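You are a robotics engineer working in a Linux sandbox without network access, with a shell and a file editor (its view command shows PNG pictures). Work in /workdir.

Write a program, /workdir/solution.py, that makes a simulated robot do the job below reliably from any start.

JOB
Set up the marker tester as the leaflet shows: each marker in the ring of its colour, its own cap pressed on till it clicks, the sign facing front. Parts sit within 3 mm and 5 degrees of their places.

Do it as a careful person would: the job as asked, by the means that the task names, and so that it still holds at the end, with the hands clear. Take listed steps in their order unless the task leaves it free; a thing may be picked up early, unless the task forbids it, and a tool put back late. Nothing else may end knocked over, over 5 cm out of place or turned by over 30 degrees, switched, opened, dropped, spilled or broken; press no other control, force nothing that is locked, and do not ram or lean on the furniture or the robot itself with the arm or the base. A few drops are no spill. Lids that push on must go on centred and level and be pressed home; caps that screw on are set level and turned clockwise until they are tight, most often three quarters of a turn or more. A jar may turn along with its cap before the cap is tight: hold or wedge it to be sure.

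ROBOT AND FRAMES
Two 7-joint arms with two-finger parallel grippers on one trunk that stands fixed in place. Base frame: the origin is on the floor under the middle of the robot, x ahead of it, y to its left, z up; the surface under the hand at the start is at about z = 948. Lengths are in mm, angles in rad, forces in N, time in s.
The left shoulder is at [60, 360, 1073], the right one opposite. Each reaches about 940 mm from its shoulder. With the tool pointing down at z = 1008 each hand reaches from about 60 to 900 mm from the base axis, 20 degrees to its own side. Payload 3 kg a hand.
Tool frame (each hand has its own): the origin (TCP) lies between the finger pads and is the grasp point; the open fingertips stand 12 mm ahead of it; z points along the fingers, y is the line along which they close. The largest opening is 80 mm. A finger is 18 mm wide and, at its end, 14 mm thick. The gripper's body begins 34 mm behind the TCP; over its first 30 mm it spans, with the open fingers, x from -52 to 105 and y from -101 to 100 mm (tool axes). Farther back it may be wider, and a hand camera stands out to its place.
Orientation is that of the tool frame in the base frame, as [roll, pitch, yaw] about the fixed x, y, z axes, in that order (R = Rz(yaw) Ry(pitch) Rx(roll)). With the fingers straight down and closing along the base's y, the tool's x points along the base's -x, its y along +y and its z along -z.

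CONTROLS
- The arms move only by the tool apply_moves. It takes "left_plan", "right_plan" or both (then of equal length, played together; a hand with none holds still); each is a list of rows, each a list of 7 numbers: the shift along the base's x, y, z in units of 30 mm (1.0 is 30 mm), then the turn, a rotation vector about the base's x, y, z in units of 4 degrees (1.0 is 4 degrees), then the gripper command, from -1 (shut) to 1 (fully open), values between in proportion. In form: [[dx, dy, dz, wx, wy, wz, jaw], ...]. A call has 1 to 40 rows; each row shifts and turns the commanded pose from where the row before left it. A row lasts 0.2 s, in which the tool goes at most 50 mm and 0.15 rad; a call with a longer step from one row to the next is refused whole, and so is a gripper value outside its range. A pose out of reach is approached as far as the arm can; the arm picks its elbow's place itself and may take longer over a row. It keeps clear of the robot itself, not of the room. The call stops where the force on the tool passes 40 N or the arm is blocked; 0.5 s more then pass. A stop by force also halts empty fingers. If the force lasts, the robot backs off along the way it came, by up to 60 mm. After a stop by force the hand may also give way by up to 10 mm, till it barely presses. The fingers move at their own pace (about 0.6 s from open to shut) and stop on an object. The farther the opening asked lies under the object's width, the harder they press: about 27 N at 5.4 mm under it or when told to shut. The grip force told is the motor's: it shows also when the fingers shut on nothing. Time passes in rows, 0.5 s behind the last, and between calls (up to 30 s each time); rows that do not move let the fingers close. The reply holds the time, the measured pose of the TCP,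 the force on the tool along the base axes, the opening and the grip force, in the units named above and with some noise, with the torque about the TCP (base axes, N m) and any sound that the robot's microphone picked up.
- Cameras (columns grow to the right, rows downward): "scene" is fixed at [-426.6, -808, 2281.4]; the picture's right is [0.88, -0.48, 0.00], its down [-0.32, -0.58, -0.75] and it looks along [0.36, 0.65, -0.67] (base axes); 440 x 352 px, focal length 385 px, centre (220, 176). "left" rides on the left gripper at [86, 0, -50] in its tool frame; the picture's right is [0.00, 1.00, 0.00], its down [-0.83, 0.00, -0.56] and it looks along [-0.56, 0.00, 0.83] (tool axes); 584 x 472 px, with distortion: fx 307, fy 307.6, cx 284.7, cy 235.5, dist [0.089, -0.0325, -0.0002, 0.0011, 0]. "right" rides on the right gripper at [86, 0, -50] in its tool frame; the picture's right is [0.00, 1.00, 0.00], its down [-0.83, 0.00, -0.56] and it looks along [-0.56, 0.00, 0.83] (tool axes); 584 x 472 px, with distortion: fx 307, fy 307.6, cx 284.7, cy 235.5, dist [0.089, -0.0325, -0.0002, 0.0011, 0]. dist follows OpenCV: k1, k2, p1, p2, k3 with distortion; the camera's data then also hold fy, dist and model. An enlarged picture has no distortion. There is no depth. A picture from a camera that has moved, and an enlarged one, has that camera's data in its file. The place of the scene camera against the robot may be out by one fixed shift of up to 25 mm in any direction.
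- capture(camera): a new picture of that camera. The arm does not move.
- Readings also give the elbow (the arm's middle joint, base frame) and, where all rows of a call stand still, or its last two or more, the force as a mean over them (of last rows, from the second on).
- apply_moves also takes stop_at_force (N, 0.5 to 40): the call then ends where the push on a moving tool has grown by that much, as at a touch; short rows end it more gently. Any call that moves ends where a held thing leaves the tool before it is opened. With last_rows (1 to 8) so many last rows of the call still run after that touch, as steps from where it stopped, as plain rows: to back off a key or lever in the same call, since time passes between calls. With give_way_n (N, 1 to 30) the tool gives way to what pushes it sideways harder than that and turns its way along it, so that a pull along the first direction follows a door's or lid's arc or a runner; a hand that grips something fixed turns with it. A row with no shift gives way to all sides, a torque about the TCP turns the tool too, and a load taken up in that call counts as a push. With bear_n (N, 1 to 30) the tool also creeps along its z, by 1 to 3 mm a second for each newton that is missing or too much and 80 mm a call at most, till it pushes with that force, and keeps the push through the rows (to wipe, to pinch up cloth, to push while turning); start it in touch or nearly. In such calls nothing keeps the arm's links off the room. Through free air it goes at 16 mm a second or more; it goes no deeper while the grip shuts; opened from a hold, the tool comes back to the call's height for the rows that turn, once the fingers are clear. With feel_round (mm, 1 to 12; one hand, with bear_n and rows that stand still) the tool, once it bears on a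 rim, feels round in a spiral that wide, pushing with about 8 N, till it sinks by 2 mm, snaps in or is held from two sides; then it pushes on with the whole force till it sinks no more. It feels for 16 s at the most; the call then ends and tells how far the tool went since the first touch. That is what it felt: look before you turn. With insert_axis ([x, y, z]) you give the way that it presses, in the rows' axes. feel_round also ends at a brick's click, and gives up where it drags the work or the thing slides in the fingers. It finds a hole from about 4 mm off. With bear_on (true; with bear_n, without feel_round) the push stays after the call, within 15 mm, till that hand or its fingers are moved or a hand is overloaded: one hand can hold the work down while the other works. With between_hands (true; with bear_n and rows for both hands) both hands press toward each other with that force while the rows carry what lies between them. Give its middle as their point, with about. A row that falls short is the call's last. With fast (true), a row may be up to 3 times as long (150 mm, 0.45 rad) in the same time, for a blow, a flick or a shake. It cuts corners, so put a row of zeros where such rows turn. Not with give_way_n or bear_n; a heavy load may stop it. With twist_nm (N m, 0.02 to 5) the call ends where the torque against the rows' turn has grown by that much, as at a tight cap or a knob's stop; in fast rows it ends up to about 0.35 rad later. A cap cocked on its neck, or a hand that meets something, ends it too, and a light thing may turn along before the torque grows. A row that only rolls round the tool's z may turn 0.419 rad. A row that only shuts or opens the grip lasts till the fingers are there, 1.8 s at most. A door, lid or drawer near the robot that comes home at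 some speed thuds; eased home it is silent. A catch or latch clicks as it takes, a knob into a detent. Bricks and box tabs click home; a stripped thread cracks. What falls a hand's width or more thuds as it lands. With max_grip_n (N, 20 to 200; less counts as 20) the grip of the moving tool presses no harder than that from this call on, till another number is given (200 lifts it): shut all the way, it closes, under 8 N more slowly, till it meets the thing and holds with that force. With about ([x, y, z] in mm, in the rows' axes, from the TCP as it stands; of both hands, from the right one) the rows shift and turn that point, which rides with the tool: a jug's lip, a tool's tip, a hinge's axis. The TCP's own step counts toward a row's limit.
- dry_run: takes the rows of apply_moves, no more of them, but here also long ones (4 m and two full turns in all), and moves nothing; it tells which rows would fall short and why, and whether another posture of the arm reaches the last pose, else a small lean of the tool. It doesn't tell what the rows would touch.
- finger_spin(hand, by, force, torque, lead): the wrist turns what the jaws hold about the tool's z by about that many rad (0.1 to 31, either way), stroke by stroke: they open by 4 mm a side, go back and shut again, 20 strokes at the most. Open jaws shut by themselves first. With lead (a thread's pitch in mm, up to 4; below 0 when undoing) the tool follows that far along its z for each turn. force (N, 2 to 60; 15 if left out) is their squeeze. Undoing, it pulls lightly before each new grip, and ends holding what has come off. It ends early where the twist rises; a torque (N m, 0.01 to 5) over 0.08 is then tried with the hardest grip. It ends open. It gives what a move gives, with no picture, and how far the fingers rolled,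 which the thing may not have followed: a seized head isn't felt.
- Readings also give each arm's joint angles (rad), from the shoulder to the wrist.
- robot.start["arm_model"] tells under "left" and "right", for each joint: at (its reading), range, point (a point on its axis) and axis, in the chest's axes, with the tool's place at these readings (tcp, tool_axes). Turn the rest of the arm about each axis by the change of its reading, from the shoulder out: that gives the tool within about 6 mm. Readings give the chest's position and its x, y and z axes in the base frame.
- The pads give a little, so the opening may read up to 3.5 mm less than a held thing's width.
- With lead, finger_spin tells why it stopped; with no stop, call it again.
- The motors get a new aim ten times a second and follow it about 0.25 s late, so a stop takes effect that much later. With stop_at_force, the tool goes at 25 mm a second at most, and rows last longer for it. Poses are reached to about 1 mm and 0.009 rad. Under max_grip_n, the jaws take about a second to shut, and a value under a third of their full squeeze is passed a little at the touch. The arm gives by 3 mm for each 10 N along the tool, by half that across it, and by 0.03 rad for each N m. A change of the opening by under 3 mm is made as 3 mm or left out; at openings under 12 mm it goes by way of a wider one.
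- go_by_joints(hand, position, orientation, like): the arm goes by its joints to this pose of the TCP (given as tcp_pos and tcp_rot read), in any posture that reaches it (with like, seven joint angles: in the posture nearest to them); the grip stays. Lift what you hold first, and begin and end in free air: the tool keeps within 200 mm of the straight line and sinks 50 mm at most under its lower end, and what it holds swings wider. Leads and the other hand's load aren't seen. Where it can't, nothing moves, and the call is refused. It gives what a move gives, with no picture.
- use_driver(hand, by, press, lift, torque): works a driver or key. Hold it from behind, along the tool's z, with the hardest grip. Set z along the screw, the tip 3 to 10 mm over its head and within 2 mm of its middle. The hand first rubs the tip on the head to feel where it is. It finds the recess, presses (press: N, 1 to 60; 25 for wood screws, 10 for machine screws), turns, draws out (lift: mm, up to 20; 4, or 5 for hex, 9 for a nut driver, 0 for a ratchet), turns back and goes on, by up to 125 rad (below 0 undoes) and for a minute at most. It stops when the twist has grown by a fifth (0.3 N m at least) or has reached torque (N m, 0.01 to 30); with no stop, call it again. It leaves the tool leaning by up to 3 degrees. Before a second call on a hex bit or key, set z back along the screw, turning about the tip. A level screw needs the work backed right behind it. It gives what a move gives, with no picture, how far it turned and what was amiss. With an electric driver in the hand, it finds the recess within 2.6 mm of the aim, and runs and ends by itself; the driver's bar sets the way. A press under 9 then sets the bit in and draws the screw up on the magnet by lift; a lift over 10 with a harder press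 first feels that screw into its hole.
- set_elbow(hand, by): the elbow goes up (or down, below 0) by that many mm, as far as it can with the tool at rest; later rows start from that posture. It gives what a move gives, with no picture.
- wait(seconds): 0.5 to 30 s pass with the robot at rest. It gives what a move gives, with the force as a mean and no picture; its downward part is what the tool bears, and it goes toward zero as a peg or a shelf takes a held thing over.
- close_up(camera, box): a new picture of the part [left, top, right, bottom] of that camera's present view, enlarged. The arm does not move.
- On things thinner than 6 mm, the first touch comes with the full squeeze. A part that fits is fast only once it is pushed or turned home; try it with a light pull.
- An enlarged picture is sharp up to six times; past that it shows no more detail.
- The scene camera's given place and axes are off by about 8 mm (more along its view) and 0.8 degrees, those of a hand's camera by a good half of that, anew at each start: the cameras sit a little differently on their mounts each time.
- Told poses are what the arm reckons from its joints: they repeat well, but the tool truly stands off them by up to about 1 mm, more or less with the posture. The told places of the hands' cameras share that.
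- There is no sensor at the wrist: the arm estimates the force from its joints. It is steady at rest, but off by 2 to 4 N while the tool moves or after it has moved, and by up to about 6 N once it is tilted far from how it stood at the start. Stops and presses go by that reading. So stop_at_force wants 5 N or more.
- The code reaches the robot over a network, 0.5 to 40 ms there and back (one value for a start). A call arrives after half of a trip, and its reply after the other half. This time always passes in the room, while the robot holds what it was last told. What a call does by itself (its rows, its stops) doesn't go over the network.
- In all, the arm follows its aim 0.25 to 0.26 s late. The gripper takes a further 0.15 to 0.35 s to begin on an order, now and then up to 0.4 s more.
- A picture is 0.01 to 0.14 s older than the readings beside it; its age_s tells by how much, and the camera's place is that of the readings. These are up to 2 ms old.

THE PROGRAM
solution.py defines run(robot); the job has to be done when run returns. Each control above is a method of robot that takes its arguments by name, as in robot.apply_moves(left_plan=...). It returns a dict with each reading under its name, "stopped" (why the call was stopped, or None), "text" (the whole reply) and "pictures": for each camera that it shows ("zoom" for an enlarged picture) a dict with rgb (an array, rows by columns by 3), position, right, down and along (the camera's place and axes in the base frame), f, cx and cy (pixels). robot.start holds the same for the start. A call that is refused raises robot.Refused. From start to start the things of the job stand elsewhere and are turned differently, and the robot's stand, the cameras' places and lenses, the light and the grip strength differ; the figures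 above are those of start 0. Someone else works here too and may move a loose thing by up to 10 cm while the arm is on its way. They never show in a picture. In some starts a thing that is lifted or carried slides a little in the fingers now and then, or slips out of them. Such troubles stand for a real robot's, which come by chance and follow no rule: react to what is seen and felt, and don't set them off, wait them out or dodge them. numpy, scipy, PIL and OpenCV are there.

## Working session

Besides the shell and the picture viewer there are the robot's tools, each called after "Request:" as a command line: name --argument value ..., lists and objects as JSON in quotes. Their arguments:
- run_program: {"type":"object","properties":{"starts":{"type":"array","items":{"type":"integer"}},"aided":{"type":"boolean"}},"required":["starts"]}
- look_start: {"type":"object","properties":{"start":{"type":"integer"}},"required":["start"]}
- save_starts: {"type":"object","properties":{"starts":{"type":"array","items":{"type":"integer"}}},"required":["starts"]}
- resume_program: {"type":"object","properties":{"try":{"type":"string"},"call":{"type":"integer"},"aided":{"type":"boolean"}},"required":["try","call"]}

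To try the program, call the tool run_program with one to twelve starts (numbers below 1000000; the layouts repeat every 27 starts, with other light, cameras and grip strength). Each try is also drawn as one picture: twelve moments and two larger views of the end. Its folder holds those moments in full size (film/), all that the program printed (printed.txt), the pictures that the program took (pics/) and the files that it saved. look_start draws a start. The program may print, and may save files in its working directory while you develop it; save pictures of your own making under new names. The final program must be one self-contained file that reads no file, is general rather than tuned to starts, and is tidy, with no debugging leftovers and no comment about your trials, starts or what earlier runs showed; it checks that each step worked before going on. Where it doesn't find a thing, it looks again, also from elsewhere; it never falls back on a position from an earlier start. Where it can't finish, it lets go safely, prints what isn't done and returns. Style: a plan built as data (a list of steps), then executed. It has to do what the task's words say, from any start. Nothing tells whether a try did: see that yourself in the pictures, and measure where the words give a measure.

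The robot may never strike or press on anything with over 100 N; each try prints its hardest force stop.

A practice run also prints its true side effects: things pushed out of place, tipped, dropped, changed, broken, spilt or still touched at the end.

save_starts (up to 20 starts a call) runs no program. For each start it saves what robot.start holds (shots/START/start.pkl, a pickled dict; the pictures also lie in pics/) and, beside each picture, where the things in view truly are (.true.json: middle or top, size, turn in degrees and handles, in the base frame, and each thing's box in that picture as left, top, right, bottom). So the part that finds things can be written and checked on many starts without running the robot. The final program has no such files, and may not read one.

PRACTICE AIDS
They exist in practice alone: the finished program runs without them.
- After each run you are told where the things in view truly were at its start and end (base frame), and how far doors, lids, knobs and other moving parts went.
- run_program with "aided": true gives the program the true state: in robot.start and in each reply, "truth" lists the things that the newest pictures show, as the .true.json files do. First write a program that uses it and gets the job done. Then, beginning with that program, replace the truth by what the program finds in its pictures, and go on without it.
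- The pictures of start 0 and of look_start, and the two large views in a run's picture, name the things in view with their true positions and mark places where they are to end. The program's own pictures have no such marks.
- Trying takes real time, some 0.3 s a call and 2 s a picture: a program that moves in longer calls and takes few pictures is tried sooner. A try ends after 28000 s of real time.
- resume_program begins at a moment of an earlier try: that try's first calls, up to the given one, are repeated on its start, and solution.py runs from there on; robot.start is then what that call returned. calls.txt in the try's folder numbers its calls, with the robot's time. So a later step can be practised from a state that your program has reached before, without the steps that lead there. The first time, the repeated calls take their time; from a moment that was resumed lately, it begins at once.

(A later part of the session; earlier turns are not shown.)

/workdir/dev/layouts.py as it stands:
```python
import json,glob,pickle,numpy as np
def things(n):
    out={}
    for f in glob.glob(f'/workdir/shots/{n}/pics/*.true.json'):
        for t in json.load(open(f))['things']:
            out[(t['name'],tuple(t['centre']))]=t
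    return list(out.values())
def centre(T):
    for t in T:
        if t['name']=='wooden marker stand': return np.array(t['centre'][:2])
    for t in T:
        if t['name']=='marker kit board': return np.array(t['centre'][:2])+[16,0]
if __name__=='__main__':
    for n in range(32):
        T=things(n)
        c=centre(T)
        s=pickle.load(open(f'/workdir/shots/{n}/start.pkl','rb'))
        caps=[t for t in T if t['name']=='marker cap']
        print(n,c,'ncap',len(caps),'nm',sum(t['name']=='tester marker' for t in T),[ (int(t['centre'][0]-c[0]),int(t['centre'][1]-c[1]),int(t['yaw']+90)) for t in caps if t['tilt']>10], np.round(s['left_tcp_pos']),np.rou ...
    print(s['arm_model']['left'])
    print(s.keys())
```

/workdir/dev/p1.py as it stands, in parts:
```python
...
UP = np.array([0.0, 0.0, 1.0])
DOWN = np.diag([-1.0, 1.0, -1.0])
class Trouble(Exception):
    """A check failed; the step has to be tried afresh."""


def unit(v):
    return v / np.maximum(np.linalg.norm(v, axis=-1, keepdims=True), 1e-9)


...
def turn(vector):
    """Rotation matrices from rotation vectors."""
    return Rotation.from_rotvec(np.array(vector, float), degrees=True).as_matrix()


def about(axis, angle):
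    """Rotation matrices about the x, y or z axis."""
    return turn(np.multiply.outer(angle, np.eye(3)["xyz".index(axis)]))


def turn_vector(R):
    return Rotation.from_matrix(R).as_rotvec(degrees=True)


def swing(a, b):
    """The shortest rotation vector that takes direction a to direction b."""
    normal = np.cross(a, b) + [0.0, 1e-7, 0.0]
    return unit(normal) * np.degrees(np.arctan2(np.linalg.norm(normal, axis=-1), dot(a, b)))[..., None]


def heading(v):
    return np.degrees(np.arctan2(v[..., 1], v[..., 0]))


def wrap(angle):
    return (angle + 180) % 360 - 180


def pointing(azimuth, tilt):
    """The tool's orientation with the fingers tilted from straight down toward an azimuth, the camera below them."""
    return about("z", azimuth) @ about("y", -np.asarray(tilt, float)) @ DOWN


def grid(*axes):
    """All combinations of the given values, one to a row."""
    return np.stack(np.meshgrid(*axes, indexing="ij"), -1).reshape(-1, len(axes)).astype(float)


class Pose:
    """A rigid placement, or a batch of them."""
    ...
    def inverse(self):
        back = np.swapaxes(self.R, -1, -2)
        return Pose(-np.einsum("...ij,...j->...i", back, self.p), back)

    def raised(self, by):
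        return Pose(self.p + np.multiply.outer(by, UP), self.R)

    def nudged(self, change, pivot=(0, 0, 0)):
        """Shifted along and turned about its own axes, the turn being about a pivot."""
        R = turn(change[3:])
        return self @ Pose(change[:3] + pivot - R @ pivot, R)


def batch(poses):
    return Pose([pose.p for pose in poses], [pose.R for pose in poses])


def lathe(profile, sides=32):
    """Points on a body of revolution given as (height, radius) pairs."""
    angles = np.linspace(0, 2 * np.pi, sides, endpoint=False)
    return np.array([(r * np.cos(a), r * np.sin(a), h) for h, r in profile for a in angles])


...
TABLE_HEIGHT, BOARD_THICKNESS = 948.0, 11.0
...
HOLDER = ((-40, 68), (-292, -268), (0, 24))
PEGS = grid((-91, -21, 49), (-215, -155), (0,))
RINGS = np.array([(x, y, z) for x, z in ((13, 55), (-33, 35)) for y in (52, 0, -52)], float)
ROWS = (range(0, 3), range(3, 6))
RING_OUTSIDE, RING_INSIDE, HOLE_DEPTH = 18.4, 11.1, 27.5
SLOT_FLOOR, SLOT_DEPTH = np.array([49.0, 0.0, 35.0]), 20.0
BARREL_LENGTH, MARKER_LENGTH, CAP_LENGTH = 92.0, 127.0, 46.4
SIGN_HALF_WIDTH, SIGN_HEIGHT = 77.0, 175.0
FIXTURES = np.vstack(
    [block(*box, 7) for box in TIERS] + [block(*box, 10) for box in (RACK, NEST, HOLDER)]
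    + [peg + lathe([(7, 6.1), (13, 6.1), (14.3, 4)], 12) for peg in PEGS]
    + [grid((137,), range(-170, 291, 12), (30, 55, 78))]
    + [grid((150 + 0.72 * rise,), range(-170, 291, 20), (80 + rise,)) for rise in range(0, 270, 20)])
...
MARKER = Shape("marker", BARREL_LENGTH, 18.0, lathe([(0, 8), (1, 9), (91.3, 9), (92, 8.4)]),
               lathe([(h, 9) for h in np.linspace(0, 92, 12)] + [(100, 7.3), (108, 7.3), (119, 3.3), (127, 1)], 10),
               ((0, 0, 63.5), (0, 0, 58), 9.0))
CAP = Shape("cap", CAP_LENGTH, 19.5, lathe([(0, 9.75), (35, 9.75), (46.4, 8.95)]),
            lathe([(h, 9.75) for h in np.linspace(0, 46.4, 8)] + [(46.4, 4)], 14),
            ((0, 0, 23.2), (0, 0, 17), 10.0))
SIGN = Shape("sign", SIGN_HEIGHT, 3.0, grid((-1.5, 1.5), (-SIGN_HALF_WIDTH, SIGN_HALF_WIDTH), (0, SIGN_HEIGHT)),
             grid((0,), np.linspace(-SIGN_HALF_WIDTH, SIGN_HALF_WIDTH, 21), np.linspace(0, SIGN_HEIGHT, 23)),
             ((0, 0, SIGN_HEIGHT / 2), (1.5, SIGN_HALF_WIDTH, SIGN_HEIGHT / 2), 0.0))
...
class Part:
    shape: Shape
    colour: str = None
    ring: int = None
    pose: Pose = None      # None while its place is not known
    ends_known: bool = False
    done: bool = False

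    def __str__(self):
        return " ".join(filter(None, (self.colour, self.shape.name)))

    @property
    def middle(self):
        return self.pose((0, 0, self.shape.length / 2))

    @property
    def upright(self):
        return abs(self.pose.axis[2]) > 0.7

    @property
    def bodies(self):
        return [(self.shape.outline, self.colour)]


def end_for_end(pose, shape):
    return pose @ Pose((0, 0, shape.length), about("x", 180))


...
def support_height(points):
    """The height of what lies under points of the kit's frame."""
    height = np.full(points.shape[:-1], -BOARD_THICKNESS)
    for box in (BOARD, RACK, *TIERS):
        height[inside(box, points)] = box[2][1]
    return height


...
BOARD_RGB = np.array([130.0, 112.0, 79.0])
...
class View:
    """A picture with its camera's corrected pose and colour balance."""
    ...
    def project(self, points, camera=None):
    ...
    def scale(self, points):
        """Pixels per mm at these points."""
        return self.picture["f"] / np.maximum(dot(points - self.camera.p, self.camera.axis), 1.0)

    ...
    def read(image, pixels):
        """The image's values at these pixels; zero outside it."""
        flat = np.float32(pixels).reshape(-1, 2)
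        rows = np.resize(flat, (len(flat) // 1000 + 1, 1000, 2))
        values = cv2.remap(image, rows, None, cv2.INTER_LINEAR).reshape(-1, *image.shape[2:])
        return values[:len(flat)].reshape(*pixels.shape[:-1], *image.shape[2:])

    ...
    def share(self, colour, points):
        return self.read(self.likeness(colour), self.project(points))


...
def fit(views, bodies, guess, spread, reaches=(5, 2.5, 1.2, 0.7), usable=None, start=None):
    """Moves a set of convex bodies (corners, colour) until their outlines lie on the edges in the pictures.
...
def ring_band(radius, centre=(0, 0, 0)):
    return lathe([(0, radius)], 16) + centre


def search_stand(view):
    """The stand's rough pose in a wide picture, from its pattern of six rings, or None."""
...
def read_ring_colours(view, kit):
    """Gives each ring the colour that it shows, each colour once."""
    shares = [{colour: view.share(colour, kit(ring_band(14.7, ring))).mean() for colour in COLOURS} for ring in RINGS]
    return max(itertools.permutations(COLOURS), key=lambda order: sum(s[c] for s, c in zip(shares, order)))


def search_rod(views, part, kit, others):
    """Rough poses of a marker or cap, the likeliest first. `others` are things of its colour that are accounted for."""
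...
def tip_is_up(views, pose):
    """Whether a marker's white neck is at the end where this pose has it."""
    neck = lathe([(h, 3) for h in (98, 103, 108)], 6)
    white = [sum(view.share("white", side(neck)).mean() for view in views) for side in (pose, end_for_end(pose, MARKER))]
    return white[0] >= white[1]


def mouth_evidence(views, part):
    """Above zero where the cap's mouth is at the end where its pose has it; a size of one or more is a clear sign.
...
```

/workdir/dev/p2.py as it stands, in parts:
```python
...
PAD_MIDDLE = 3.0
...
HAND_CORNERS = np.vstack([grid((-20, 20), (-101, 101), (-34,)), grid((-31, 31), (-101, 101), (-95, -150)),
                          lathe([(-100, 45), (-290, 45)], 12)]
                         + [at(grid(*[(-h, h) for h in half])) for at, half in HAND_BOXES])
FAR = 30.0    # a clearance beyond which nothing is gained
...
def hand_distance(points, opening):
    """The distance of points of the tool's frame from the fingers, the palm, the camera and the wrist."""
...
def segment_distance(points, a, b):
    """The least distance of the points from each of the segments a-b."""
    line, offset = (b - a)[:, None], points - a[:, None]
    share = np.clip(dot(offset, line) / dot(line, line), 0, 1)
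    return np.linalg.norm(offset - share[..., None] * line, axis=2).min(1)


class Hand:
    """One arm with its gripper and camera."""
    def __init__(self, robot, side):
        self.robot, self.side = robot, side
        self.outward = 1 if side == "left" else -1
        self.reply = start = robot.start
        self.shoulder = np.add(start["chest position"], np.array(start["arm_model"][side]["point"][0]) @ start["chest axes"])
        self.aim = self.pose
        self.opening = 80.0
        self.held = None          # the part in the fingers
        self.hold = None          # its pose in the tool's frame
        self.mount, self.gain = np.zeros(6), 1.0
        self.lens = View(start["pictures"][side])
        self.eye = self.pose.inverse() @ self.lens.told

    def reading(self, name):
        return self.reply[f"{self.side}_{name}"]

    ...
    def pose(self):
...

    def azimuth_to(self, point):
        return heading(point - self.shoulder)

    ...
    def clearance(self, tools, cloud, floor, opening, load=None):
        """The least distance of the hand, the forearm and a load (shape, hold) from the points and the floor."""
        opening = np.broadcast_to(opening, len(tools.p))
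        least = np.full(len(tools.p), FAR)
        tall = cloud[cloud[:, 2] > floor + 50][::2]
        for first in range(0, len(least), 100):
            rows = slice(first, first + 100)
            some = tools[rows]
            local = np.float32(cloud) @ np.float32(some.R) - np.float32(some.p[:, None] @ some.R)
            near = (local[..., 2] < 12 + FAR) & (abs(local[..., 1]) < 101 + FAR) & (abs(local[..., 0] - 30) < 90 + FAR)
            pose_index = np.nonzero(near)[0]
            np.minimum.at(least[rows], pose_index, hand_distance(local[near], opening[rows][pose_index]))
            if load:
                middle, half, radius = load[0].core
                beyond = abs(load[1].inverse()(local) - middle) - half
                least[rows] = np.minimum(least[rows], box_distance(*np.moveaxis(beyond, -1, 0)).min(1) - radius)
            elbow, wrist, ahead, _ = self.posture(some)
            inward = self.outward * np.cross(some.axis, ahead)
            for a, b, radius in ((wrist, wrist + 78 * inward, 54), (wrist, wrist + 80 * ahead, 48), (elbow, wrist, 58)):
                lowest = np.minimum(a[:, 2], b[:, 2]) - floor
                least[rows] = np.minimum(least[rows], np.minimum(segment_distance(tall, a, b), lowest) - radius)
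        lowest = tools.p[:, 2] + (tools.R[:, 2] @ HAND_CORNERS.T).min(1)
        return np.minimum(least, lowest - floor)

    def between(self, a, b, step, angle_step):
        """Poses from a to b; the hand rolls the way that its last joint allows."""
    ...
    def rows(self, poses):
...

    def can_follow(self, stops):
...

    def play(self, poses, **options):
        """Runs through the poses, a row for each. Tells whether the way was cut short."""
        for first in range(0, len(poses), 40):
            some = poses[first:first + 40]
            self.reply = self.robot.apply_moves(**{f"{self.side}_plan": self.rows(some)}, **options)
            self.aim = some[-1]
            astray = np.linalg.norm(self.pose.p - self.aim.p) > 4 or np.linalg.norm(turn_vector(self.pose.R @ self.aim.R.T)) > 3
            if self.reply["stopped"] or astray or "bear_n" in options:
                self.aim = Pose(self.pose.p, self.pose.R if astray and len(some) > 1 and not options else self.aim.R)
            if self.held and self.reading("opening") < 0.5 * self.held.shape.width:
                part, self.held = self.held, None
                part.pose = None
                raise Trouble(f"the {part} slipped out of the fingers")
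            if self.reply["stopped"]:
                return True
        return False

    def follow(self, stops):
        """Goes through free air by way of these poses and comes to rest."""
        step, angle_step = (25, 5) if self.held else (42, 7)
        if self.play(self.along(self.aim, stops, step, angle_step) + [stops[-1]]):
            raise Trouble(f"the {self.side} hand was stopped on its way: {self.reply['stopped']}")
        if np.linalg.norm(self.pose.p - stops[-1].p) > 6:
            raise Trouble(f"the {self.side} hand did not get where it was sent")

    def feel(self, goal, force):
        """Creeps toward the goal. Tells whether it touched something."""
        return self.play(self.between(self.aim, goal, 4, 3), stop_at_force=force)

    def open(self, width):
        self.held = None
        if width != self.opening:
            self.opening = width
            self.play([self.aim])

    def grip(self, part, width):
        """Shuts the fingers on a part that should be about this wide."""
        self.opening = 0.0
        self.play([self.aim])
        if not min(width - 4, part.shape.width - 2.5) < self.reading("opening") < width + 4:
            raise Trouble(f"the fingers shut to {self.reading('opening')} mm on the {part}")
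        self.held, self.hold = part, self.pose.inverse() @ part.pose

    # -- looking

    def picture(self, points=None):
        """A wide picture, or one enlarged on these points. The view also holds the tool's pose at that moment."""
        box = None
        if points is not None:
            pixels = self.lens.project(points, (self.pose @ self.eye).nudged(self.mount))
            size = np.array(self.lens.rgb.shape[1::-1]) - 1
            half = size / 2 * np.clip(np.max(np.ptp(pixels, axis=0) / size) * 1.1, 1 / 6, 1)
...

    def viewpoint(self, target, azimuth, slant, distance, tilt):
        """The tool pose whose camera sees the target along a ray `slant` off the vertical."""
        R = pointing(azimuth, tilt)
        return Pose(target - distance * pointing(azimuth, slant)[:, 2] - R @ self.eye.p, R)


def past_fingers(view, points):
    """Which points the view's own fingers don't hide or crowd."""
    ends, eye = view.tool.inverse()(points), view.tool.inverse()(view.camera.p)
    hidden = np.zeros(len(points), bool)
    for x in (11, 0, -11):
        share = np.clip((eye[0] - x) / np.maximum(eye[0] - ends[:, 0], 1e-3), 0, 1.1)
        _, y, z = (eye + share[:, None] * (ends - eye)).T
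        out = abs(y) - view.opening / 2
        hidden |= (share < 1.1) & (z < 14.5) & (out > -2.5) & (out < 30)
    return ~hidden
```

View /tmp/m.png

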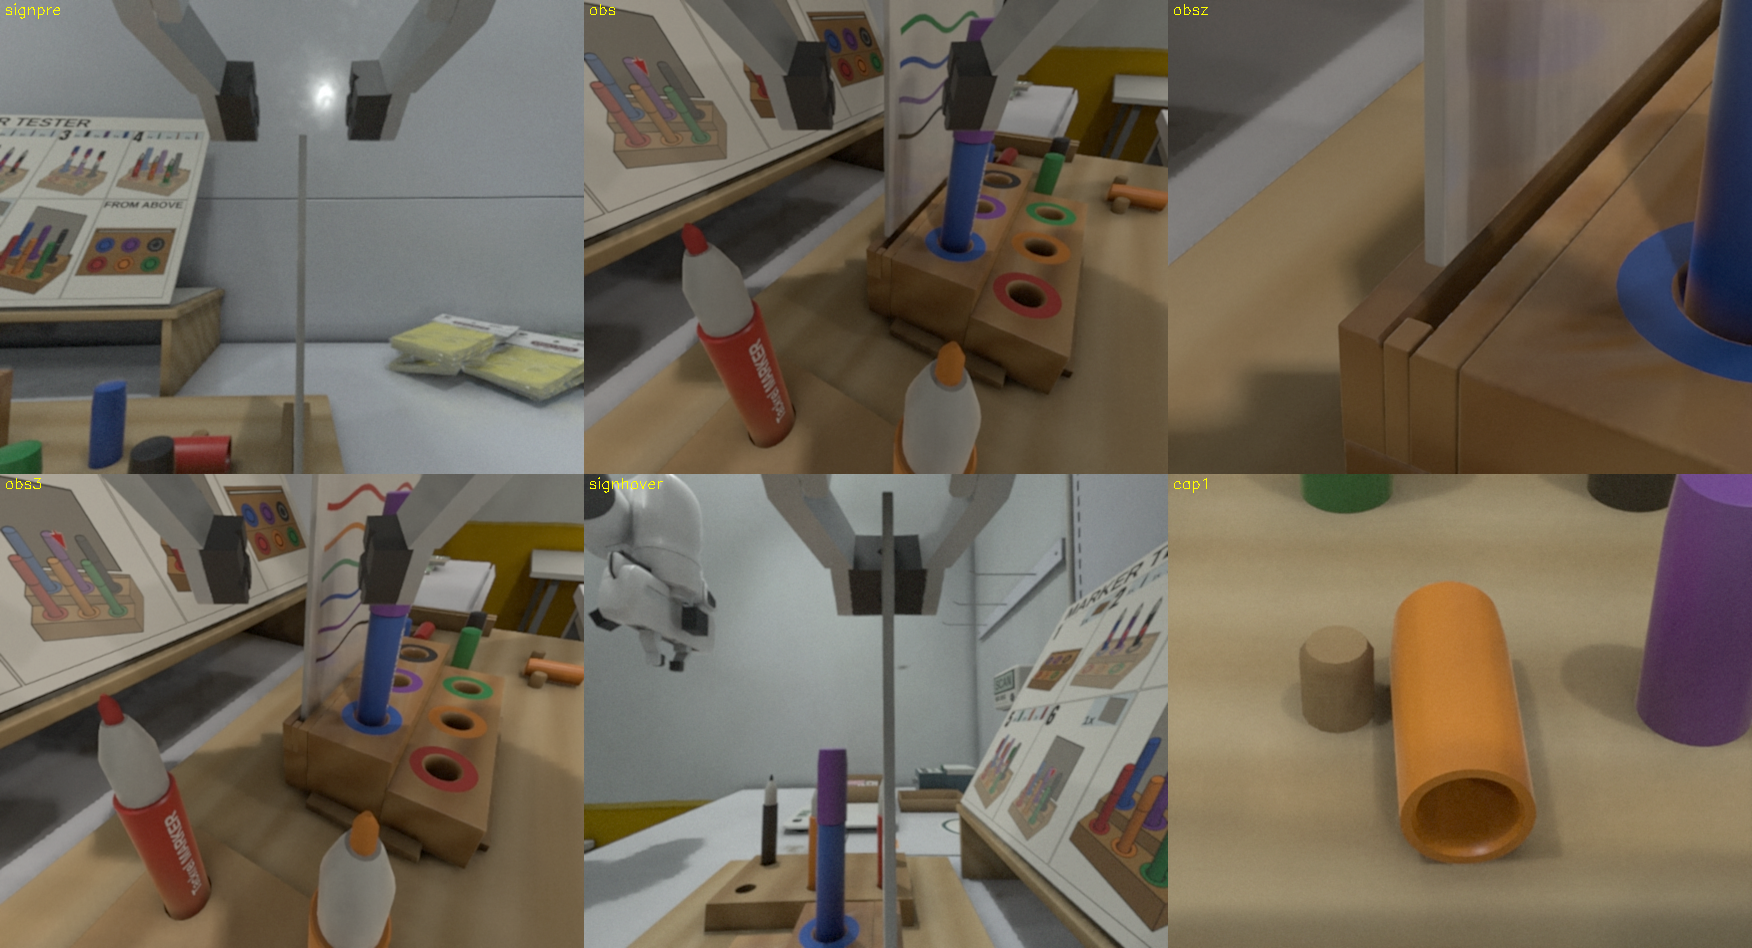

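```bash
cd /workdir; python3 - <<'E'
import re
s=open('dev/p2.py').read()
s=s.replace('''        self.hold = None          # its pose in the tool's frame
''','''        self.hold = None          # its pose in the tool's frame
        self.sounds = []
''')
s=s.replace('''        lowest = tools.p[:, 2] + (tools.R[:, 2] @ HAND_CORNERS.T).min(1)
        return np.minimum(least, lowest - floor)
''','''        tips = tools.p[:, 2] + 12 * tools.R[:, 2, 2] - abs(tools.R[:, 2, :2]) @ (9, 30) + 5
        lowest = tools.p[:, 2] + (tools.R[:, 2] @ HAND_CORNERS.T).min(1)
        return np.minimum(least, np.minimum(tips, lowest) - floor)
''')
a=s.index('    def play(self')
b=s.index('    # -- looking')
s=s[:a]+'''    def play(self, poses, **options):
        """Runs through the poses, a row for each. Tells whether the way was cut short."""
        for first in range(0, len(poses), 40):
            some = poses[first:first + 40]
            self.reply = self.robot.apply_moves(**{f"{self.side}_plan": self.rows(some)}, **options)
            self.sounds.append(str(self.reply.get("heard", "")))
            self.aim, pose = some[-1], self.pose
            if self.reply["stopped"] or np.linalg.norm(pose.p - self.aim.p) > 1.8:
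                self.aim = Pose(pose.p, self.aim.R)
            if np.linalg.norm(turn_vector(pose.R @ self.aim.R.T)) > 1.8:
                self.aim = Pose(self.aim.p, pose.R)
            if self.held:
                part, part.pose = self.held, pose @ self.hold
                if self.reading("opening") < 0.5 * part.shape.width:
                    self.held, part.known = None, False
                    raise Trouble(f"the {part} slipped out of the fingers")
            if self.reply["stopped"]:
                return True
        return False

    def follow(self, stops, slow=None):
        """Goes through free air by way of these poses, slowly where asked, and comes to rest."""
        poses = []
        for i, (a, b) in enumerate(zip([self.aim, *stops], stops)):
            poses += self.between(a, b, *((14, 4) if slow is None or slow[i] else (36, 7))) + [b]
        for _ in range(3):
            if self.play(poses):
                raise Trouble(f"the {self.side} hand was stopped on its way: {self.reply['stopped']}")
            if self.aim is stops[-1]:
                return
            poses = self.between(self.aim, stops[-1], 14, 4) + [stops[-1]]
        if np.linalg.norm(self.pose.p - stops[-1].p) > 4:
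            raise Trouble(f"the {self.side} hand did not get where it was sent")

    def feel(self, goal, force):
        """Creeps toward the goal. Tells whether it touched something."""
        return self.play(self.between(self.aim, goal, 4.5, 3), stop_at_force=force)

    def press_down(self, force):
        self.play([self.aim] * 8, bear_n=force, insert_axis=[0, 0, -1])

    def open(self, width):
        self.held = None
        if width != self.opening:
            self.opening = width
            self.play([self.aim])

    def grip(self, part, hold, width):
        """Shuts the fingers on a part that should be about this wide; they centre it between them."""
        error = self.pose.inverse() @ self.aim
        self.opening = 0.0
        self.play([self.aim])
        if not max(width - 4, width / 2) < self.reading("opening") < width + 3:
            part.known = False
            raise Trouble(f"the fingers shut to {self.reading('opening')} mm on the {part}")
        self.held, self.hold = part, Pose(error.p * (1, 0, 1), about("y", turn_vector(error.R)[1])) @ hold

'''+s[b:]
a=s.index('    def viewpoint(self')
b=s.index('def past_fingers')
s=s[:a].rstrip()+'\n\n\n'+s[b:]
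open('dev/p2.py','w').write(s)
s=open('dev/p1.py').read()
s=s.replace('''    pose: Pose = None      # None while its place is not known
    ends_known: bool = False
''','''    pose: Pose = None      # where it was last seen or felt
    known: bool = False    # whether it is believed to be there still
    ends_known: bool = False
''')
open('dev/p1.py','w').write(s)
E
cat > dev/p3.py <<'E'


# ---------------------------------------------------------------- grips

APPROACH = 45.0    # parts are taken and set down along an upright stroke of this length
STAGING = grid((-130,), (-70, -20, 30, 80), (0,))    # free places on the board for changing the grip


@dataclass
class Grip:
    tools: Pose       # tool poses that all give this hold
    openings: np.ndarray
    hold: Pose
    width: float
    cost: float


def standing_grips(part, final):
    shape = part.shape
    upside_down = end_for_end(Pose(), shape) if part.pose.axis[2] < 0 else Pose()
    spins = Pose(np.zeros((36, 3)), about("z", np.arange(0, 360, 10)))
    for depth, tilt in grid((10, 14, 18), range(25, 61, 5) if final else range(-20, 51, 10)):
        R = pointing(0, tilt)
        tool = Pose((shape.length - depth) * UP - PAD_MIDDLE * R[:, 2], R)
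        yield Grip(part.pose @ upside_down @ spins @ tool, np.full(36, shape.width + 12), (upside_down @ tool).inverse(),
                   shape.width, ((tilt - 40) / 20) ** 2 * final + abs(depth - 12) / 10)


def lying_grips(part, final):
    """Grips with level fingers, their tips just off the ground: across the rod, a little askew, or end to end."""
    shape, flat = part.shape, Pose(R=about("y", -90))
    if final:
        ways = grid(shape.length - np.array((10, 14, 18)), (0,), range(-55, -24, 5))
    else:
        ways = grid(shape.length / 2 + np.arange(-18, 19, 6), (0, 180), range(-45, 46, 15))
        if shape is CAP:
            ways = np.vstack([ways, grid((shape.length / 2,), (-90, 90), range(-45, 46, 15))])
    for along, azimuth, tilt in ways:
        across = azimuth % 180 == 0
        skews = np.array([0, -15, 15, -30, 30] if across and not final else [0])
        width = shape.width if across else shape.length
        R = pointing(azimuth + skews, tilt)
        place = np.tile((along, 0, 3 - shape.width / 2 - 12 * R[0, 2, 2] + 9 * abs(R[0, 2, 0])), (len(skews), 1))
        tools = flat @ Pose(place, R)
        cost = ((tilt + 42) / 20) ** 2 if final else abs(along - shape.length / 2) / 8 + abs(tilt) / 20
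        openings = 8 + width / np.cos(np.radians(skews)) + 18 * abs(np.tan(np.radians(skews)))
        yield Grip(part.pose @ tools, openings, tools[0].inverse(), width, cost)


def sign_grips(part, final):
    """Grips on either top corner."""
    for side, tilt in grid((-1, 1), range(40, 76, 5)):
        tool = Pose((0, side * (SIGN_HALF_WIDTH - 14), SIGN_HEIGHT - 12), pointing(-90 * side, tilt))
        yield Grip(batch([part.pose @ tool]), np.array([24.0]), tool.inverse(), SIGN.width, ((tilt - 55) / 20) ** 2)


def grips(part, final):
    """The ways to take a part; the final ones let the hand's camera watch it go into its place."""
    ways = sign_grips if part.shape is SIGN else standing_grips if part.upright else lying_grips
    return [grip for grip in ways(part, final) if hand_distance(grip.hold(part.shape.surface), 80).min() > 4]


def placing(tool, hold, point, axis, spins=0.0):
    """Tool poses that bring a held part's foot to a point and its axis to a direction, then spun about the vertical."""
    R = about("z", spins) @ turn(swing(tool.R @ hold.axis, axis)) @ tool.R
    return Pose(point - R @ hold.p, R)


def facing(tool, hold, goal):
    """The tool pose that brings the held part to the goal; a rod may stay spun as it is."""
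    return placing(tool, hold, goal.p, goal.axis)


def settled(pose):
    """A rod's pose spun about its axis so that, if it lies, its x points down."""
    if abs(pose.axis[2]) > 0.7:
        return pose
    return Pose(pose.p, about("z", heading(pose.axis)) @ about("y", np.degrees(np.arccos(pose.axis[2]))))


@dataclass
class Transfer:
    hand: Hand
    grip: Grip
    choice: int
    place: Pose
    cost: float


# ---------------------------------------------------------------- the bench: what is known, and getting about on it

EXITS = [(0, 0, 0), (0, 0, 50), (0, 0, 110), (0, 0, 180), (-110, 0, 30), (-170, 0, 110), (-240, 0, 190)]
LOOKING_HEIGHT = 195.0
RACK_AREA = grid((-125, 80), (150, 260), (0, 110))
PEG_AREA = grid((-135, 95), (-260, -110), (0, 45))
SEARCH_AREAS = [grid((x - 130, x + 130), (y - 170, y + 170), (0,)) for x in (-30, -200) for y in (0, -230, 230)]
RING_AREA = grid((-55, 35), (-74, 74), (45,))


class Bench:
    def __init__(self, robot):
        self.left, self.right = self.hands = Hand(robot, "left"), Hand(robot, "right")
        self.kit = None
        self.parts = {(shape, ring): Part(shape, ring=ring) for shape in (MARKER, CAP) for ring in range(len(RINGS))}
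        self.parts[SIGN, None] = Part(SIGN)

    def goal(self, part):
        """Where a part belongs."""
        if part.shape is SIGN:
            return self.kit @ Pose(SLOT_FLOOR)
        return self.kit @ Pose(RINGS[part.ring] + UP * (BARREL_LENGTH * (part.shape is CAP) - HOLE_DEPTH))

    def cloud(self, without=None):
        """Points on everything that the hands must not touch."""
        return np.vstack([self.kit(FIXTURES)] + [part.pose(part.shape.surface) for part in self.parts.values()
                                                 if part.pose and part is not without])

    def ground(self, point):
        return self.kit.p[2] + support_height(self.kit.inverse()([point]))[0]

    def nearer_hand(self, point):
        return self.left if self.kit.inverse()(point)[1] > -100 else self.right

    # -- routes

    def go(self, hand, goal, alone=True):
        """Takes a hand to a pose by a short and roomy route. Unless both are needed, the other one makes way first."""
        if alone:
            self.park(self.right if hand is self.left else self.left)
        cloud, floor = self.cloud(hand.held), self.kit.p[2] + min(0, self.ground(goal.p) - self.kit.p[2])
        load = hand.held and (hand.held.shape, hand.hold)
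        opening = hand.reading("opening")
        least = min(6, *hand.clearance(batch([hand.aim, goal]), cloud, floor, opening, load)) - 0.7
        legs = {}

        def leg(a, b):
            if (a, b) not in legs:
                tools = batch(hand.between(a, b, 14, 6))
                room = hand.clearance(tools, cloud, floor, opening, load)
                if load:
                    carried = (tools @ hand.hold).R[:, 2] @ load[0].outline.T + (tools @ hand.hold).p[:, 2:]
                    room = np.minimum(room, carried.min(1) - floor)
                blocked = room.min() < least or hand.ease(tools).min() < min(2, hand.ease(hand.aim) - 3)
                legs[a, b] = (np.inf if blocked else 6 * np.maximum(16 - room, 0).sum(), room.min() < 20)
            return legs[a, b]

        def length(route):
            return np.linalg.norm(np.diff(batch(route).p, axis=0), axis=1).sum()

        outs, ins = ([end] + [Pose(end.p + offset, end.R) for offset in EXITS[1:]] for end in (hand.aim, goal))
        routes = [list(dict.fromkeys((hand.aim, a, b, goal))) for a, b in itertools.product(outs, ins)]
        rated = []
        for route in sorted(routes, key=length):
            if len(rated) > 2 and length(route) > min(cost for cost, _ in rated):
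                break
            cost = length(route) + sum(leg(a, b)[0] for a, b in zip(route, route[1:]))
            if cost < np.inf:
                rated.append((cost, route))
        for _, route in sorted(rated, key=lambda item: item[0])[:6]:
            if hand.can_follow(route[1:]):
                return hand.follow(route[1:], [leg(a, b)[1] for a, b in zip(route, route[1:])])
        raise NoRoute(f"the {hand.side} hand found no route")

    def park(self, hand):
        rest = Pose(hand.shoulder + (370, 50 * hand.outward, 200), DOWN)
        if np.linalg.norm(hand.aim.p - rest.p) > 10:
            self.go(hand, rest, alone=False) if self.kit else hand.follow([rest], [False])

    # -- looking

    def look(self, hand, points, *wishes, part=None, alone=True):
        """A picture of some points from above all the parts, along a ray as near as may be to a wish (azimuth, slant)."""
        target = points.mean(0)
        azimuth, slant, lag = grid(range(-180, 180, 10), (12, 24, 36, 46, 56, 64), (12, 25, 45)).T
        R, rays = pointing(azimuth, slant - lag), pointing(azimuth, slant)[..., 2]
        drop = (R[:, 2] @ (np.vstack([HAND_CORNERS, (0, 0, 18)]) - hand.eye.p).T).min(1)
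        distance = np.maximum((self.kit.p[2] + LOOKING_HEIGHT - drop - target[2]) / -rays[:, 2],
                              np.maximum(170, 1.9 * np.linalg.norm(points - target, axis=1).max()))
        eyes = target - distance[:, None] * rays
        tools = Pose(eyes - R @ hand.eye.p, R)
        wished = pointing(*np.array(wishes, float).T)[..., 2]
        ease = hand.ease(tools)
        cost = np.degrees(np.arccos(np.clip(rays @ wished.T, -1, 1))).min(1) + abs(lag - 25) / 4 + 200 / np.maximum(ease, 1)
        best = [i for i in np.argsort(cost)[:120] if ease[i] > 10]
        cloud = self.cloud(part)
        if part and best:
            sight = segment_distance(cloud[cloud[:, 2] > target[2]], target - 22 * rays[best], eyes[best])
            cost[best] += 5 * np.maximum(12 - sight, 0)
        room = hand.clearance(tools[best], self.cloud(), self.kit.p[2], 80)
        hand.open(80.0) if hand.aim.p[2] > self.kit.p[2] + LOOKING_HEIGHT + 30 else None
        for i in sorted(np.array(best)[room > 20], key=lambda i: cost[i])[:8]:
            try:
                self.go(hand, tools[i], alone)
            except NoRoute:
                continue
            hand.open(80.0)
            return hand.picture(points)
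        raise Trouble(f"the {hand.side} hand found no place to look from")

    def find_stand(self):
        """Finds the stand roughly, and balances each camera's colours on the board."""
        for hand in self.hands:
            self.park(hand)
        for hand, (x, y, azimuth) in itertools.product(self.hands, [(540, 180, -20), (500, 20, -10), (520, 380, -15)]):
            hand.follow([Pose((x, y * hand.outward, TABLE_HEIGHT + 330), pointing(azimuth * hand.outward, 5))], [False])
            view = hand.picture()
            hand.gain = hand.gain * 112 / np.percentile(view.rgb[..., 1], 70)
            self.kit = search_stand(View(view.picture, gain=hand.gain))
            if self.kit:
                return
            if y > 300:
                self.park(hand)
        raise Trouble("the stand was not found")

    def calibrate(self):
        """Fits the stand's pose and both cameras' mounts to the rings as seen from several sides."""
        sights = []
        for hand in self.hands:
            for count, (aside, slant) in enumerate([(0, 36), (0, 36), (-45, 46), (-20, 12), (40, 24), (45, 56)]):
                points = self.kit(RING_AREA) if count else self.kit(SEARCH_AREAS[0])
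                view = self.look(hand, points, (hand.azimuth_to(self.kit.p) + aside, slant))
                if not count:
                    board = view.read(view.rgb, view.project(self.kit(grid(range(-160, -75, 6), range(-130, 131, 6), (0,)))))
                    board = board[board.sum(1) > 0]
                    hand.gain = hand.gain * BOARD_RGB / np.median(board[board.sum(1) >= np.median(board.sum(1))], axis=0)
                    continue
                rough = search_stand(view)
                if not rough:
                    continue
                colours = read_ring_colours(view, rough)
                rings = [(lathe([(0, RING_OUTSIDE)], 64) + ring, colour) for ring, colour in zip(RINGS, colours)]
                found = fit([view], rings, rough, np.array([8, 8, 8, 2, 2, 3]))
                if found.quality > 0.6:
                    sights.append((hand, view, view.project(found.pose(RINGS)), colours))
            if sum(sight[0] is hand for sight in sights) < 3:
                raise Trouble(f"the {hand.side} camera did not see the rings well enough")

        def kit_from(values):
            return self.kit @ Pose(values[12:15], about("z", values[15]))

        def residuals(values):
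            mounts = dict(zip(self.hands, values[:12].reshape(2, 6)))
            rings = kit_from(values)(RINGS)
            gaps = [(view.project(rings, view.told.nudged(mounts[hand])) - pixels) / view.scale(rings)[:, None]
                    for hand, view, pixels, _ in sights]
            return np.append(np.ravel(gaps) / 0.5, values / (*2 * (4, 4, 4, 0.6, 0.6, 0.6), 30, 30, 10, 10))

        values = least_squares(residuals, np.zeros(16), loss="soft_l1").x
        self.left.mount, self.right.mount = values[:12].reshape(2, 6)
        self.kit = kit_from(values)
        readings = [colours for *_, colours in sights]
        for (shape, ring), part in self.parts.items():
            part.colour = None if shape is SIGN else max(readings, key=readings.count)[ring]

    def refit(self, part, views, guess, loose=False):
        """Fits a marker or cap near a guess. Tells whether it was there."""
        guess = settled(guess)
        if abs(guess.axis[2]) > 0.7:
            spread = (4, 4, 3, 5, 5, 0.01) if loose else (3, 3, 0.5, 1, 1, 0.01)
        else:
            spread = (3, 4, 4, 10, 5, 0.01) if loose else (0.4, 3, 3, 6, 0.7, 0.01)
        found = fit(views, part.bodies, guess, np.array(spread), usable=past_fingers)
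        if found.quality > 0.55:
            part.pose, part.known = settled(found.pose), True
        return found.quality > 0.55

    def recognise(self, views):
        """Looks in these pictures for every marker and cap whose place is not known."""
        for part in self.parts.values():
            if part.known or part.shape is SIGN:
                continue
            others = [self.kit(ring_band(RING_OUTSIDE + 2, RINGS[part.ring]))]
            others += [other.pose(other.shape.surface) for other in self.parts.values()
                       if other.known and other.colour == part.colour]
            guesses = search_rod(views, part, self.kit, others)
            if any(self.refit(part, views, guess, loose) for loose in (False, True) for guess in guesses):
                on_peg = np.linalg.norm(self.kit(PEGS) - part.pose.p, axis=1).min() < 4
                part.ends_known = part.shape is MARKER or (part.upright and on_peg)
                if part.shape is MARKER and not tip_is_up(views, part.pose):
                    part.pose = settled(end_for_end(part.pose, MARKER))

    def find(self, part):
        """Searches for a marker or cap: where it was last, where its kind is kept, then all round."""
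        areas = [self.kit(area) for area in (RACK_AREA if part.shape is MARKER else PEG_AREA, *SEARCH_AREAS)]
        if part.pose:
            last = np.append(part.middle[:2], self.kit.p[2])
            areas = [last + grid((-110, 110), (-110, 110), (0, 60))] + sorted(areas, key=lambda a: np.linalg.norm(a.mean(0) - last))
        for area in areas:
            hand, views = self.nearer_hand(area.mean(0)), []
            for azimuth, slant in ((-50, 36), (5, 30), (-20, 12)):
                views.append(self.look(hand, area, (azimuth, slant)))
                for other in views[:-1]:
                    self.recognise([other, views[-1]])
                    if part.known:
                        return
        raise Trouble(f"the {part} was not found")

    def tell_ends(self, cap):
        """Looks at a loose cap's ends until it is clear which is the mouth."""
        hand, views, evidence = self.nearer_hand(cap.middle), [], 0
        way = heading(cap.pose.axis)
        wishes = [[(way, 56), (way + 180, 56)], [(way + 25, 46), (way + 205, 46)], [(way - 25, 56), (way + 155, 56)]]
        for wish in [[(0, 12)], [(-40, 24)]] if cap.upright else wishes:
            views.append(self.look(hand, cap.middle + grid(*3 * [(-30, 30)]), *wish, part=cap))
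            if not self.refit(cap, views, cap.pose):
                cap.known = False
                raise Trouble(f"the {cap} is no longer where it was")
            evidence = mouth_evidence(views, cap)
            if abs(evidence) >= 1:
                break
        if evidence < 0:
            cap.pose = settled(end_for_end(cap.pose, CAP))
        cap.ends_known = True

    def find_sign(self, sign):
        """Finds the sign standing in its holder or in the slot, and which of its faces is printed."""
        seats = [self.kit @ Pose(np.mean(HOLDER, axis=1) * (1, 1, 0), about("z", -90)), self.goal(sign)]
        for seat, hand, wishes in zip(seats, (self.right, self.left), ([(-65, 50), (-25, 50)], [(-60, 50), (-15, 50)])):
            views = [self.look(hand, seat(SIGN.outline), wish) for wish in wishes]
            found = max((fit(views, sign.bodies, seat @ Pose((0, y, 0), about("y", lean)), np.array([3, 5, 1, 0.5, 2, 1]),
                             (3, 1.5, 0.8), past_fingers) for y, lean in grid((-5, 0, 5), (-2.5, 0, 2.5))),
                        key=lambda found: found.quality)
            if found.quality > 0.5:
                sign.pose, sign.known, sign.ends_known = found.pose, True, True
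                if not shows_print(views, found.pose):
                    sign.pose = found.pose @ Pose(R=about("z", 180))
                return
        raise Trouble("the sign was not found")

    # -- choosing grips

    def rate(self, hand, tools, openings, cloud, floor, load=None):
        """What it costs to come down to these tool poses: much where room or reach is scarce."""
        ease = np.minimum(hand.ease(tools), hand.ease(tools.raised(APPROACH)))
        room = np.where(ease > 6, FAR, 0)
        cloud = cloud[np.linalg.norm(cloud - tools.p.mean(0), axis=1) < 380]
        for lift in (0, APPROACH, APPROACH / 2):
            open_ = room > 0.8
            if open_.any():
                room[open_] = np.minimum(room[open_], hand.clearance(
                    tools[open_].raised(lift), cloud, floor, np.broadcast_to(openings, len(room))[open_], load))
        return np.where(room > 0.8, 30 / np.maximum(room, 0.8) + 60 / np.maximum(ease, 6), np.inf)

    def rate_places(self, hand, part, tool, hold, width, final):
        """The best tool pose for setting a held part down, in its own place or on the board, and what it costs."""
        shape, goal, spins = part.shape, self.goal(part), np.arange(0, 360, 10)
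        extra, load, axis = 0, None, tool.R @ hold.axis
        if shape is SIGN:
            places = batch([goal @ hold.inverse()])
        elif final:
            places = placing(tool, hold, goal.p, UP, spins)
        else:
            standing = axis[2] > 0.7 and shape is CAP
            level = UP if standing else unit((axis if abs(axis[2]) < 0.7 else np.sign(axis[2]) * tool.axis) * (1, 1, 0))
            turned = placing(tool, hold, np.zeros(3), level, spins)
            ways = (turned @ hold).axis
            tips = turned.p[0, 2] + 12 * turned.R[0, 2, 2] - abs(turned.R[0, 2, :2]) @ (9, 30)
            rest = max(0 if standing else shape.width / 2, 2.5 - tips)
            feet = (self.kit(STAGING) + rest * UP)[:, None] - (0 if standing else ways * shape.length / 2)
            places = Pose((turned.p + feet).reshape(-1, 3), np.tile(turned.R, (len(STAGING), 1, 1)))
            away = self.left.azimuth_to(self.kit(STAGING))[:, None]
            extra = 0 if standing else (abs(wrap(heading(-ways) - away - 10)) / 12).ravel()
            crowd = self.cloud(part)[len(FIXTURES):]
            gaps = np.linalg.norm((crowd - self.kit(STAGING)[:, None])[..., :2], axis=2).min(1)
            extra, load = extra + np.repeat(np.maximum(90 - gaps, 0) / 4, len(spins)), (shape, hold)
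        cost = self.rate(hand, places, width + 12, self.cloud(part), self.kit.p[2], load) + extra
        return places[cost.argmin()], cost.min()

    def plan_transfer(self, part, final):
        """The best way for either hand to take a part to its place or, if not final, to a free spot."""
        options, best = grips(part, final), None
        if not options:
            return None
        tools = Pose(np.vstack([grip.tools.p for grip in options]), np.vstack([grip.tools.R for grip in options]))
        openings = np.concatenate([grip.openings for grip in options])
        floor = min(self.kit.p[2], self.ground(part.middle))
        picks = []
        for hand in self.hands:
            costs = self.rate(hand, tools, openings, self.cloud(part), floor)
            for grip, cost in zip(options, np.split(costs, np.cumsum([len(grip.openings) for grip in options]))):
                cost = cost + (grip.openings - grip.openings.min()) / 3
                picks.append((cost.min() + grip.cost, hand, grip, cost.argmin()))
        for cost, hand, grip, choice in sorted(picks, key=lambda pick: pick[0]):
            if cost + 1.5 >= (best.cost if best else np.inf):
                break
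            place, more = self.rate_places(hand, part, grip.tools[choice], grip.hold, grip.width, final)
            if cost + more < (best.cost if best else np.inf):
                best = Transfer(hand, grip, choice, place, cost + more)
        return best
E
python3 - <<'E'
s=open('/workdir/dev/p1.py').read()
s=s.replace('''    """A check failed; the step has to be tried afresh."""
''','''    """A check failed; the step has to be tried afresh."""


class NoRoute(Trouble):
    """An arm can't get to a pose; it has not moved."""
''')
s+='''

def shows_print(views, pose):
    """Whether the sign's face in these views, its -x one, bears the coloured strokes."""
    face = pose(grid((-1.5,), range(-55, 56, 2), range(60, 150)))
    return sum(view.share(colour, face).mean() for view in views for colour in ("red", "green", "blue")) > 0.02
'''
open('/workdir/dev/p1.py','w').write(s)
E
cat > dev/plancheck.py <<'E'
import sys,pickle,time,numpy as np
sys.path.insert(0,'/workdir/dev')
exec(open('/workdir/dev/p1.py').read()+open('/workdir/dev/p2.py').read()+open('/workdir/dev/p3.py').read())
from layouts import things,centre
RC=['blue','purple','black','red','orange','green']
MK={'blue':(-91,175),'orange':(-21,175),'red':(49,175),'black':(-91,235),'purple':(-21,235),'green':(49,235)}
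CP={'orange':(-91,-155),'green':(-21,-155),'blue':(49,-155),'purple':(-91,-215),'black':(-21,-215),'red':(49,-215)}
class R: pass
def make(n):
    r=R(); r.start=pickle.load(open(f'/workdir/shots/{n}/start.pkl','rb'))
    T=things(n); c=centre(T)
    if c is None: c=np.array([741.,110])
    b=Bench(r); b.kit=Pose((*c,959))
    caps=[t for t in T if t['name']=='marker cap']
    for (shape,ring),p in b.parts.items():
        p.known=p.ends_known=True
        if shape is SIGN: p.pose=b.kit@Pose((14,-280.5,0),about('z',-90)); continue
        p.colour=RC[ring]
        if shape is MARKER: p.pose=b.kit@Pose((*MK[p.colour],0))
        else:
            t=min(caps,key=lambda t:np.linalg.norm(np.array(t['centre'][:2])-c-CP[p.colour]))
            if t['tilt']<10: p.pose=Pose((*t['centre'][:2],959))
            else:
                Rm=about('z',t['yaw']+90)@about('y',90)
                p.pose=Pose(np.array((*t['centre'][:2],959+9.75))-Rm[:,2]*23.2,Rm)
    return b
def desc(b,t,part):
    if not t: return 'NONE'
    tool=t.grip.tools[t.choice]; h=t.hand
    f=lambda T:'az%4d tilt%3d ease%3d room%4.1f'%(heading(-T.R[:,0]) if T.R[2,0]<=0.01 or True else 0,np.degrees(np.arcsin(-T.R[2,0])),min(h.ease(T),h.ease(T.raised(45))),h.clearance(batch([T]),b.cloud(part),959,t.grip.openings[t.choice])[0])
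    return '%-5s cost%5.1f o%2d h%3d | %s | %s'%(h.side,t.cost,t.grip.openings[t.choice],t.grip.hold.inverse().p[2],f(tool),f(t.place))
if __name__=='__main__':
  for n in map(int,sys.argv[1:]):
    b=make(n); print('== layout',n,b.kit.p)
    order=[]
    for row in ROWS:
        for shape in (MARKER,CAP):
            order+=sorted([b.parts[shape,r] for r in row],key=lambda p:p.middle[0])
    for part in order+[b.parts[SIGN,None]]:
        for k in range(3):
            t0=time.time(); t=b.plan_transfer(part,True); kind='final'
            if (not t or t.cost>12) and part.shape is not SIGN:
                t2=b.plan_transfer(part,False)
                if t2 and (not t or t2.cost+6<t.cost): t=t2; kind='relay'
            if part.shape is CAP or not t or n<3: print('%-14s %s %s %s %.1fs'%(part,'up ' if part.upright else 'lie',kind,desc(b,t,part),time.time()-t0))
            if not t: break
            part.pose=settled(t.place@t.grip.hold)
            if kind=='final': break
        part.pose=b.goal(part)
E
python3 dev/plancheck.py 0 1 2
```

```text
== layout 0 [741.  60. 959.]
blue marker    up  final right cost  4.9 o30 h 84 | az  70 tilt 34 ease 48 room25.9 | az  49 tilt 34 ease 46 room30.0 0.3s
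black marker   up  final left  cost  4.8 o30 h 84 | az -69 tilt 40 ease 71 room29.1 | az  10 tilt 39 ease 39 room23.7 0.3s
purple marker  up  final left  cost  8.2 o30 h 84 | az -69 tilt 45 ease 77 room29.0 | az   0 tilt 44 ease 25 room 7.8 0.2s
purple cap     up  final left  cost  6.7 o31 h 38 | az -90 tilt 35 ease 61 room14.7 | az -69 tilt 34 ease 71 room11.8 0.4s
black cap      up  final left  cost  7.4 o31 h 38 | az -59 tilt 29 ease 46 room13.7 | az -59 tilt 29 ease 62 room12.0 0.3s
blue cap       up  relay right cost  5.1 o31 h 39 | az  50 tilt 10 ease 41 room16.9 | az 139 tilt  9 ease 87 room30.0 0.7s
blue cap       up  final left  cost  6.2 o31 h 38 | az -90 tilt 35 ease 61 room19.0 | az -69 tilt 34 ease 74 room11.8 0.6s
orange marker  up  final left  cost  6.7 o30 h 84 | az  19 tilt 34 ease 34 room16.5 | az   9 tilt 34 ease 42 room19.8 0.3s
red marker     up  final left  cost 11.5 o30 h 84 | az  50 tilt 35 ease 21 room 9.0 | az -40 tilt 34 ease 25 room11.2 0.1s
green marker   up  final left  cost  6.7 o30 h 84 | az -69 tilt 35 ease 81 room30.0 | az  20 tilt 34 ease 30 room11.2 0.3s
orange cap     lie relay left  cost 11.1 o27 h 11 | az-178 tilt  0 ease 51 room 8.0 | az -18 tilt  0 ease 76 room 8.0 3.1s
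orange cap     lie final right cost  9.1 o27 h 36 | az 162 tilt-45 ease 59 room 8.0 | az   2 tilt 44 ease 38 room 9.5 0.2s
green cap      up  relay right cost  4.5 o31 h 39 | az  40 tilt  0 ease 71 room17.4 | az  50 tilt  0 ease 81 room30.0 1.1s
green cap      up  final right cost  6.7 o31 h 38 | az  79 tilt 29 ease 49 room27.1 | az  39 tilt 29 ease 43 room12.0 0.6s
red cap        lie relay right cost 17.0 o33 h 41 | az -75 tilt  0 ease 15 room 7.4 | az -15 tilt  0 ease 52 room 8.0 0.6s
red cap        lie final right cost  9.7 o27 h 36 | az 164 tilt-44 ease 60 room 8.0 | az -15 tilt 45 ease 25 room 9.6 0.2s
sign           up  final NONE 0.0s
== layout 1 [741. 160. 959.]
blue marker    up  final left  cost  6.0 o30 h 84 | az  29 tilt 35 ease 32 room20.0 | az  19 tilt 34 ease 43 room30.0 0.1s
black marker   up  final left  cost  4.6 o30 h 84 | az -59 tilt 35 ease 69 room29.7 | az  20 tilt 34 ease 40 room30.0 0.2s
purple marker  up  final left  cost  9.4 o30 h 84 | az -69 tilt 40 ease 86 room29.1 | az   0 tilt 39 ease 20 room 6.7 0.2s
purple cap     up  final left  cost  7.1 o31 h 38 | az   0 tilt 29 ease 42 room15.1 | az -69 tilt 29 ease 80 room12.0 0.4s
black cap      lie relay left  cost 18.2 o54 h 23 | az -49 tilt  0 ease 31 room 2.6 | az -99 tilt  0 ease 68 room 8.0 0.7s
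black cap      lie final right cost  8.6 o27 h 36 | az 171 tilt-39 ease 64 room 8.0 | az  70 tilt 50 ease 50 room 9.3 0.2s
blue cap       lie final NONE 0.2s
orange marker  up  final left  cost  6.5 o30 h 84 | az -30 tilt 35 ease 30 room30.0 | az  20 tilt 34 ease 37 room17.6 0.2s
red marker     up  final left  cost 10.5 o30 h 84 | az  50 tilt 35 ease 26 room 9.0 | az -40 tilt 34 ease 31 room11.2 0.1s
green marker   up  final left  cost  6.5 o30 h 84 | az -59 tilt 35 ease 78 room30.0 | az  20 tilt 34 ease 34 room11.2 0.3s
orange cap     lie relay right cost 10.3 o54 h 23 | az -36 tilt  0 ease 38 room 8.0 | az  72 tilt  0 ease 77 room 7.3 1.6s
orange cap     lie final right cost  8.9 o27 h 36 | az 163 tilt-45 ease 63 room 8.0 | az   3 tilt 44 ease 40 room 9.5 0.2s
green cap      up  relay right cost  4.8 o31 h 39 | az  50 tilt 10 ease 65 room16.9 | az   9 tilt  9 ease 70 room30.0 1.0s
green cap      up  final right cost  6.5 o31 h 38 | az  79 tilt 30 ease 47 room27.1 | az  39 tilt 29 ease 50 room12.0 0.6s
red cap        lie relay left  cost 21.8 o33 h 17 | az -77 tilt 29 ease 19 room 4.5 | az  13 tilt 29 ease 23 room 8.0 0.4s
red cap        lie final left  cost 10.1 o27 h 36 | az-167 tilt-44 ease 24 room 8.0 | az -57 tilt 45 ease 54 room 9.6 0.3s
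sign           up  final NONE 0.0s
== layout 2 [741.  10. 959.]
blue marker    up  final right cost  4.9 o30 h 84 | az  70 tilt 34 ease 45 room25.9 | az  59 tilt 34 ease 52 room30.0 0.2s
black marker   up  final right cost  4.4 o30 h 84 | az  19 tilt 39 ease 42 room30.0 | az  79 tilt 39 ease 74 room30.0 0.3s
purple marker  up  final left  cost  7.8 o30 h 84 | az -69 tilt 45 ease 71 room29.0 | az   0 tilt 44 ease 32 room 7.8 0.2s
purple cap     up  final left  cost  7.0 o31 h 38 | az -90 tilt 35 ease 50 room14.7 | az -69 tilt 34 ease 62 room11.8 0.4s
black cap      up  final left  cost  9.7 o31 h 38 | az -59 tilt 35 ease 30 room10.0 | az -59 tilt 34 ease 57 room 8.8 0.3s
blue cap       lie final NONE 0.2s
orange marker  up  final right cost  5.9 o30 h 80 | az   9 tilt 40 ease 37 room23.6 | az   0 tilt 39 ease 35 room26.7 0.3s
red marker     up  final left  cost 11.9 o30 h 84 | az  50 tilt 35 ease 19 room 9.0 | az -40 tilt 34 ease 24 room11.2 0.2s
green marker   up  final left  cost  6.8 o30 h 84 | az -69 tilt 35 ease 77 room30.0 | az  20 tilt 34 ease 29 room11.2 0.3s
orange cap     up  final right cost  7.0 o31 h 39 | az  80 tilt 24 ease 60 room15.4 | az   0 tilt 24 ease 64 room12.4 0.5s
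green cap      up  relay right cost  4.3 o31 h 39 | az  40 tilt  0 ease 87 room17.4 | az  20 tilt  0 ease 86 room29.4 1.0s
green cap      up  final right cost  6.7 o31 h 39 | az   0 tilt 24 ease 44 room29.4 | az  39 tilt 24 ease 53 room12.4 0.6s
red cap        up  final right cost 14.9 o31 h 38 | az -50 tilt 40 ease 11 room 7.5 | az -19 tilt 39 ease 27 room 9.6 0.5s
sign           up  final right cost 11.0 o24 h163 | az   0 tilt 59 ease 10 room30.0 | az  89 tilt 59 ease 24 room18.3 0.0s
```

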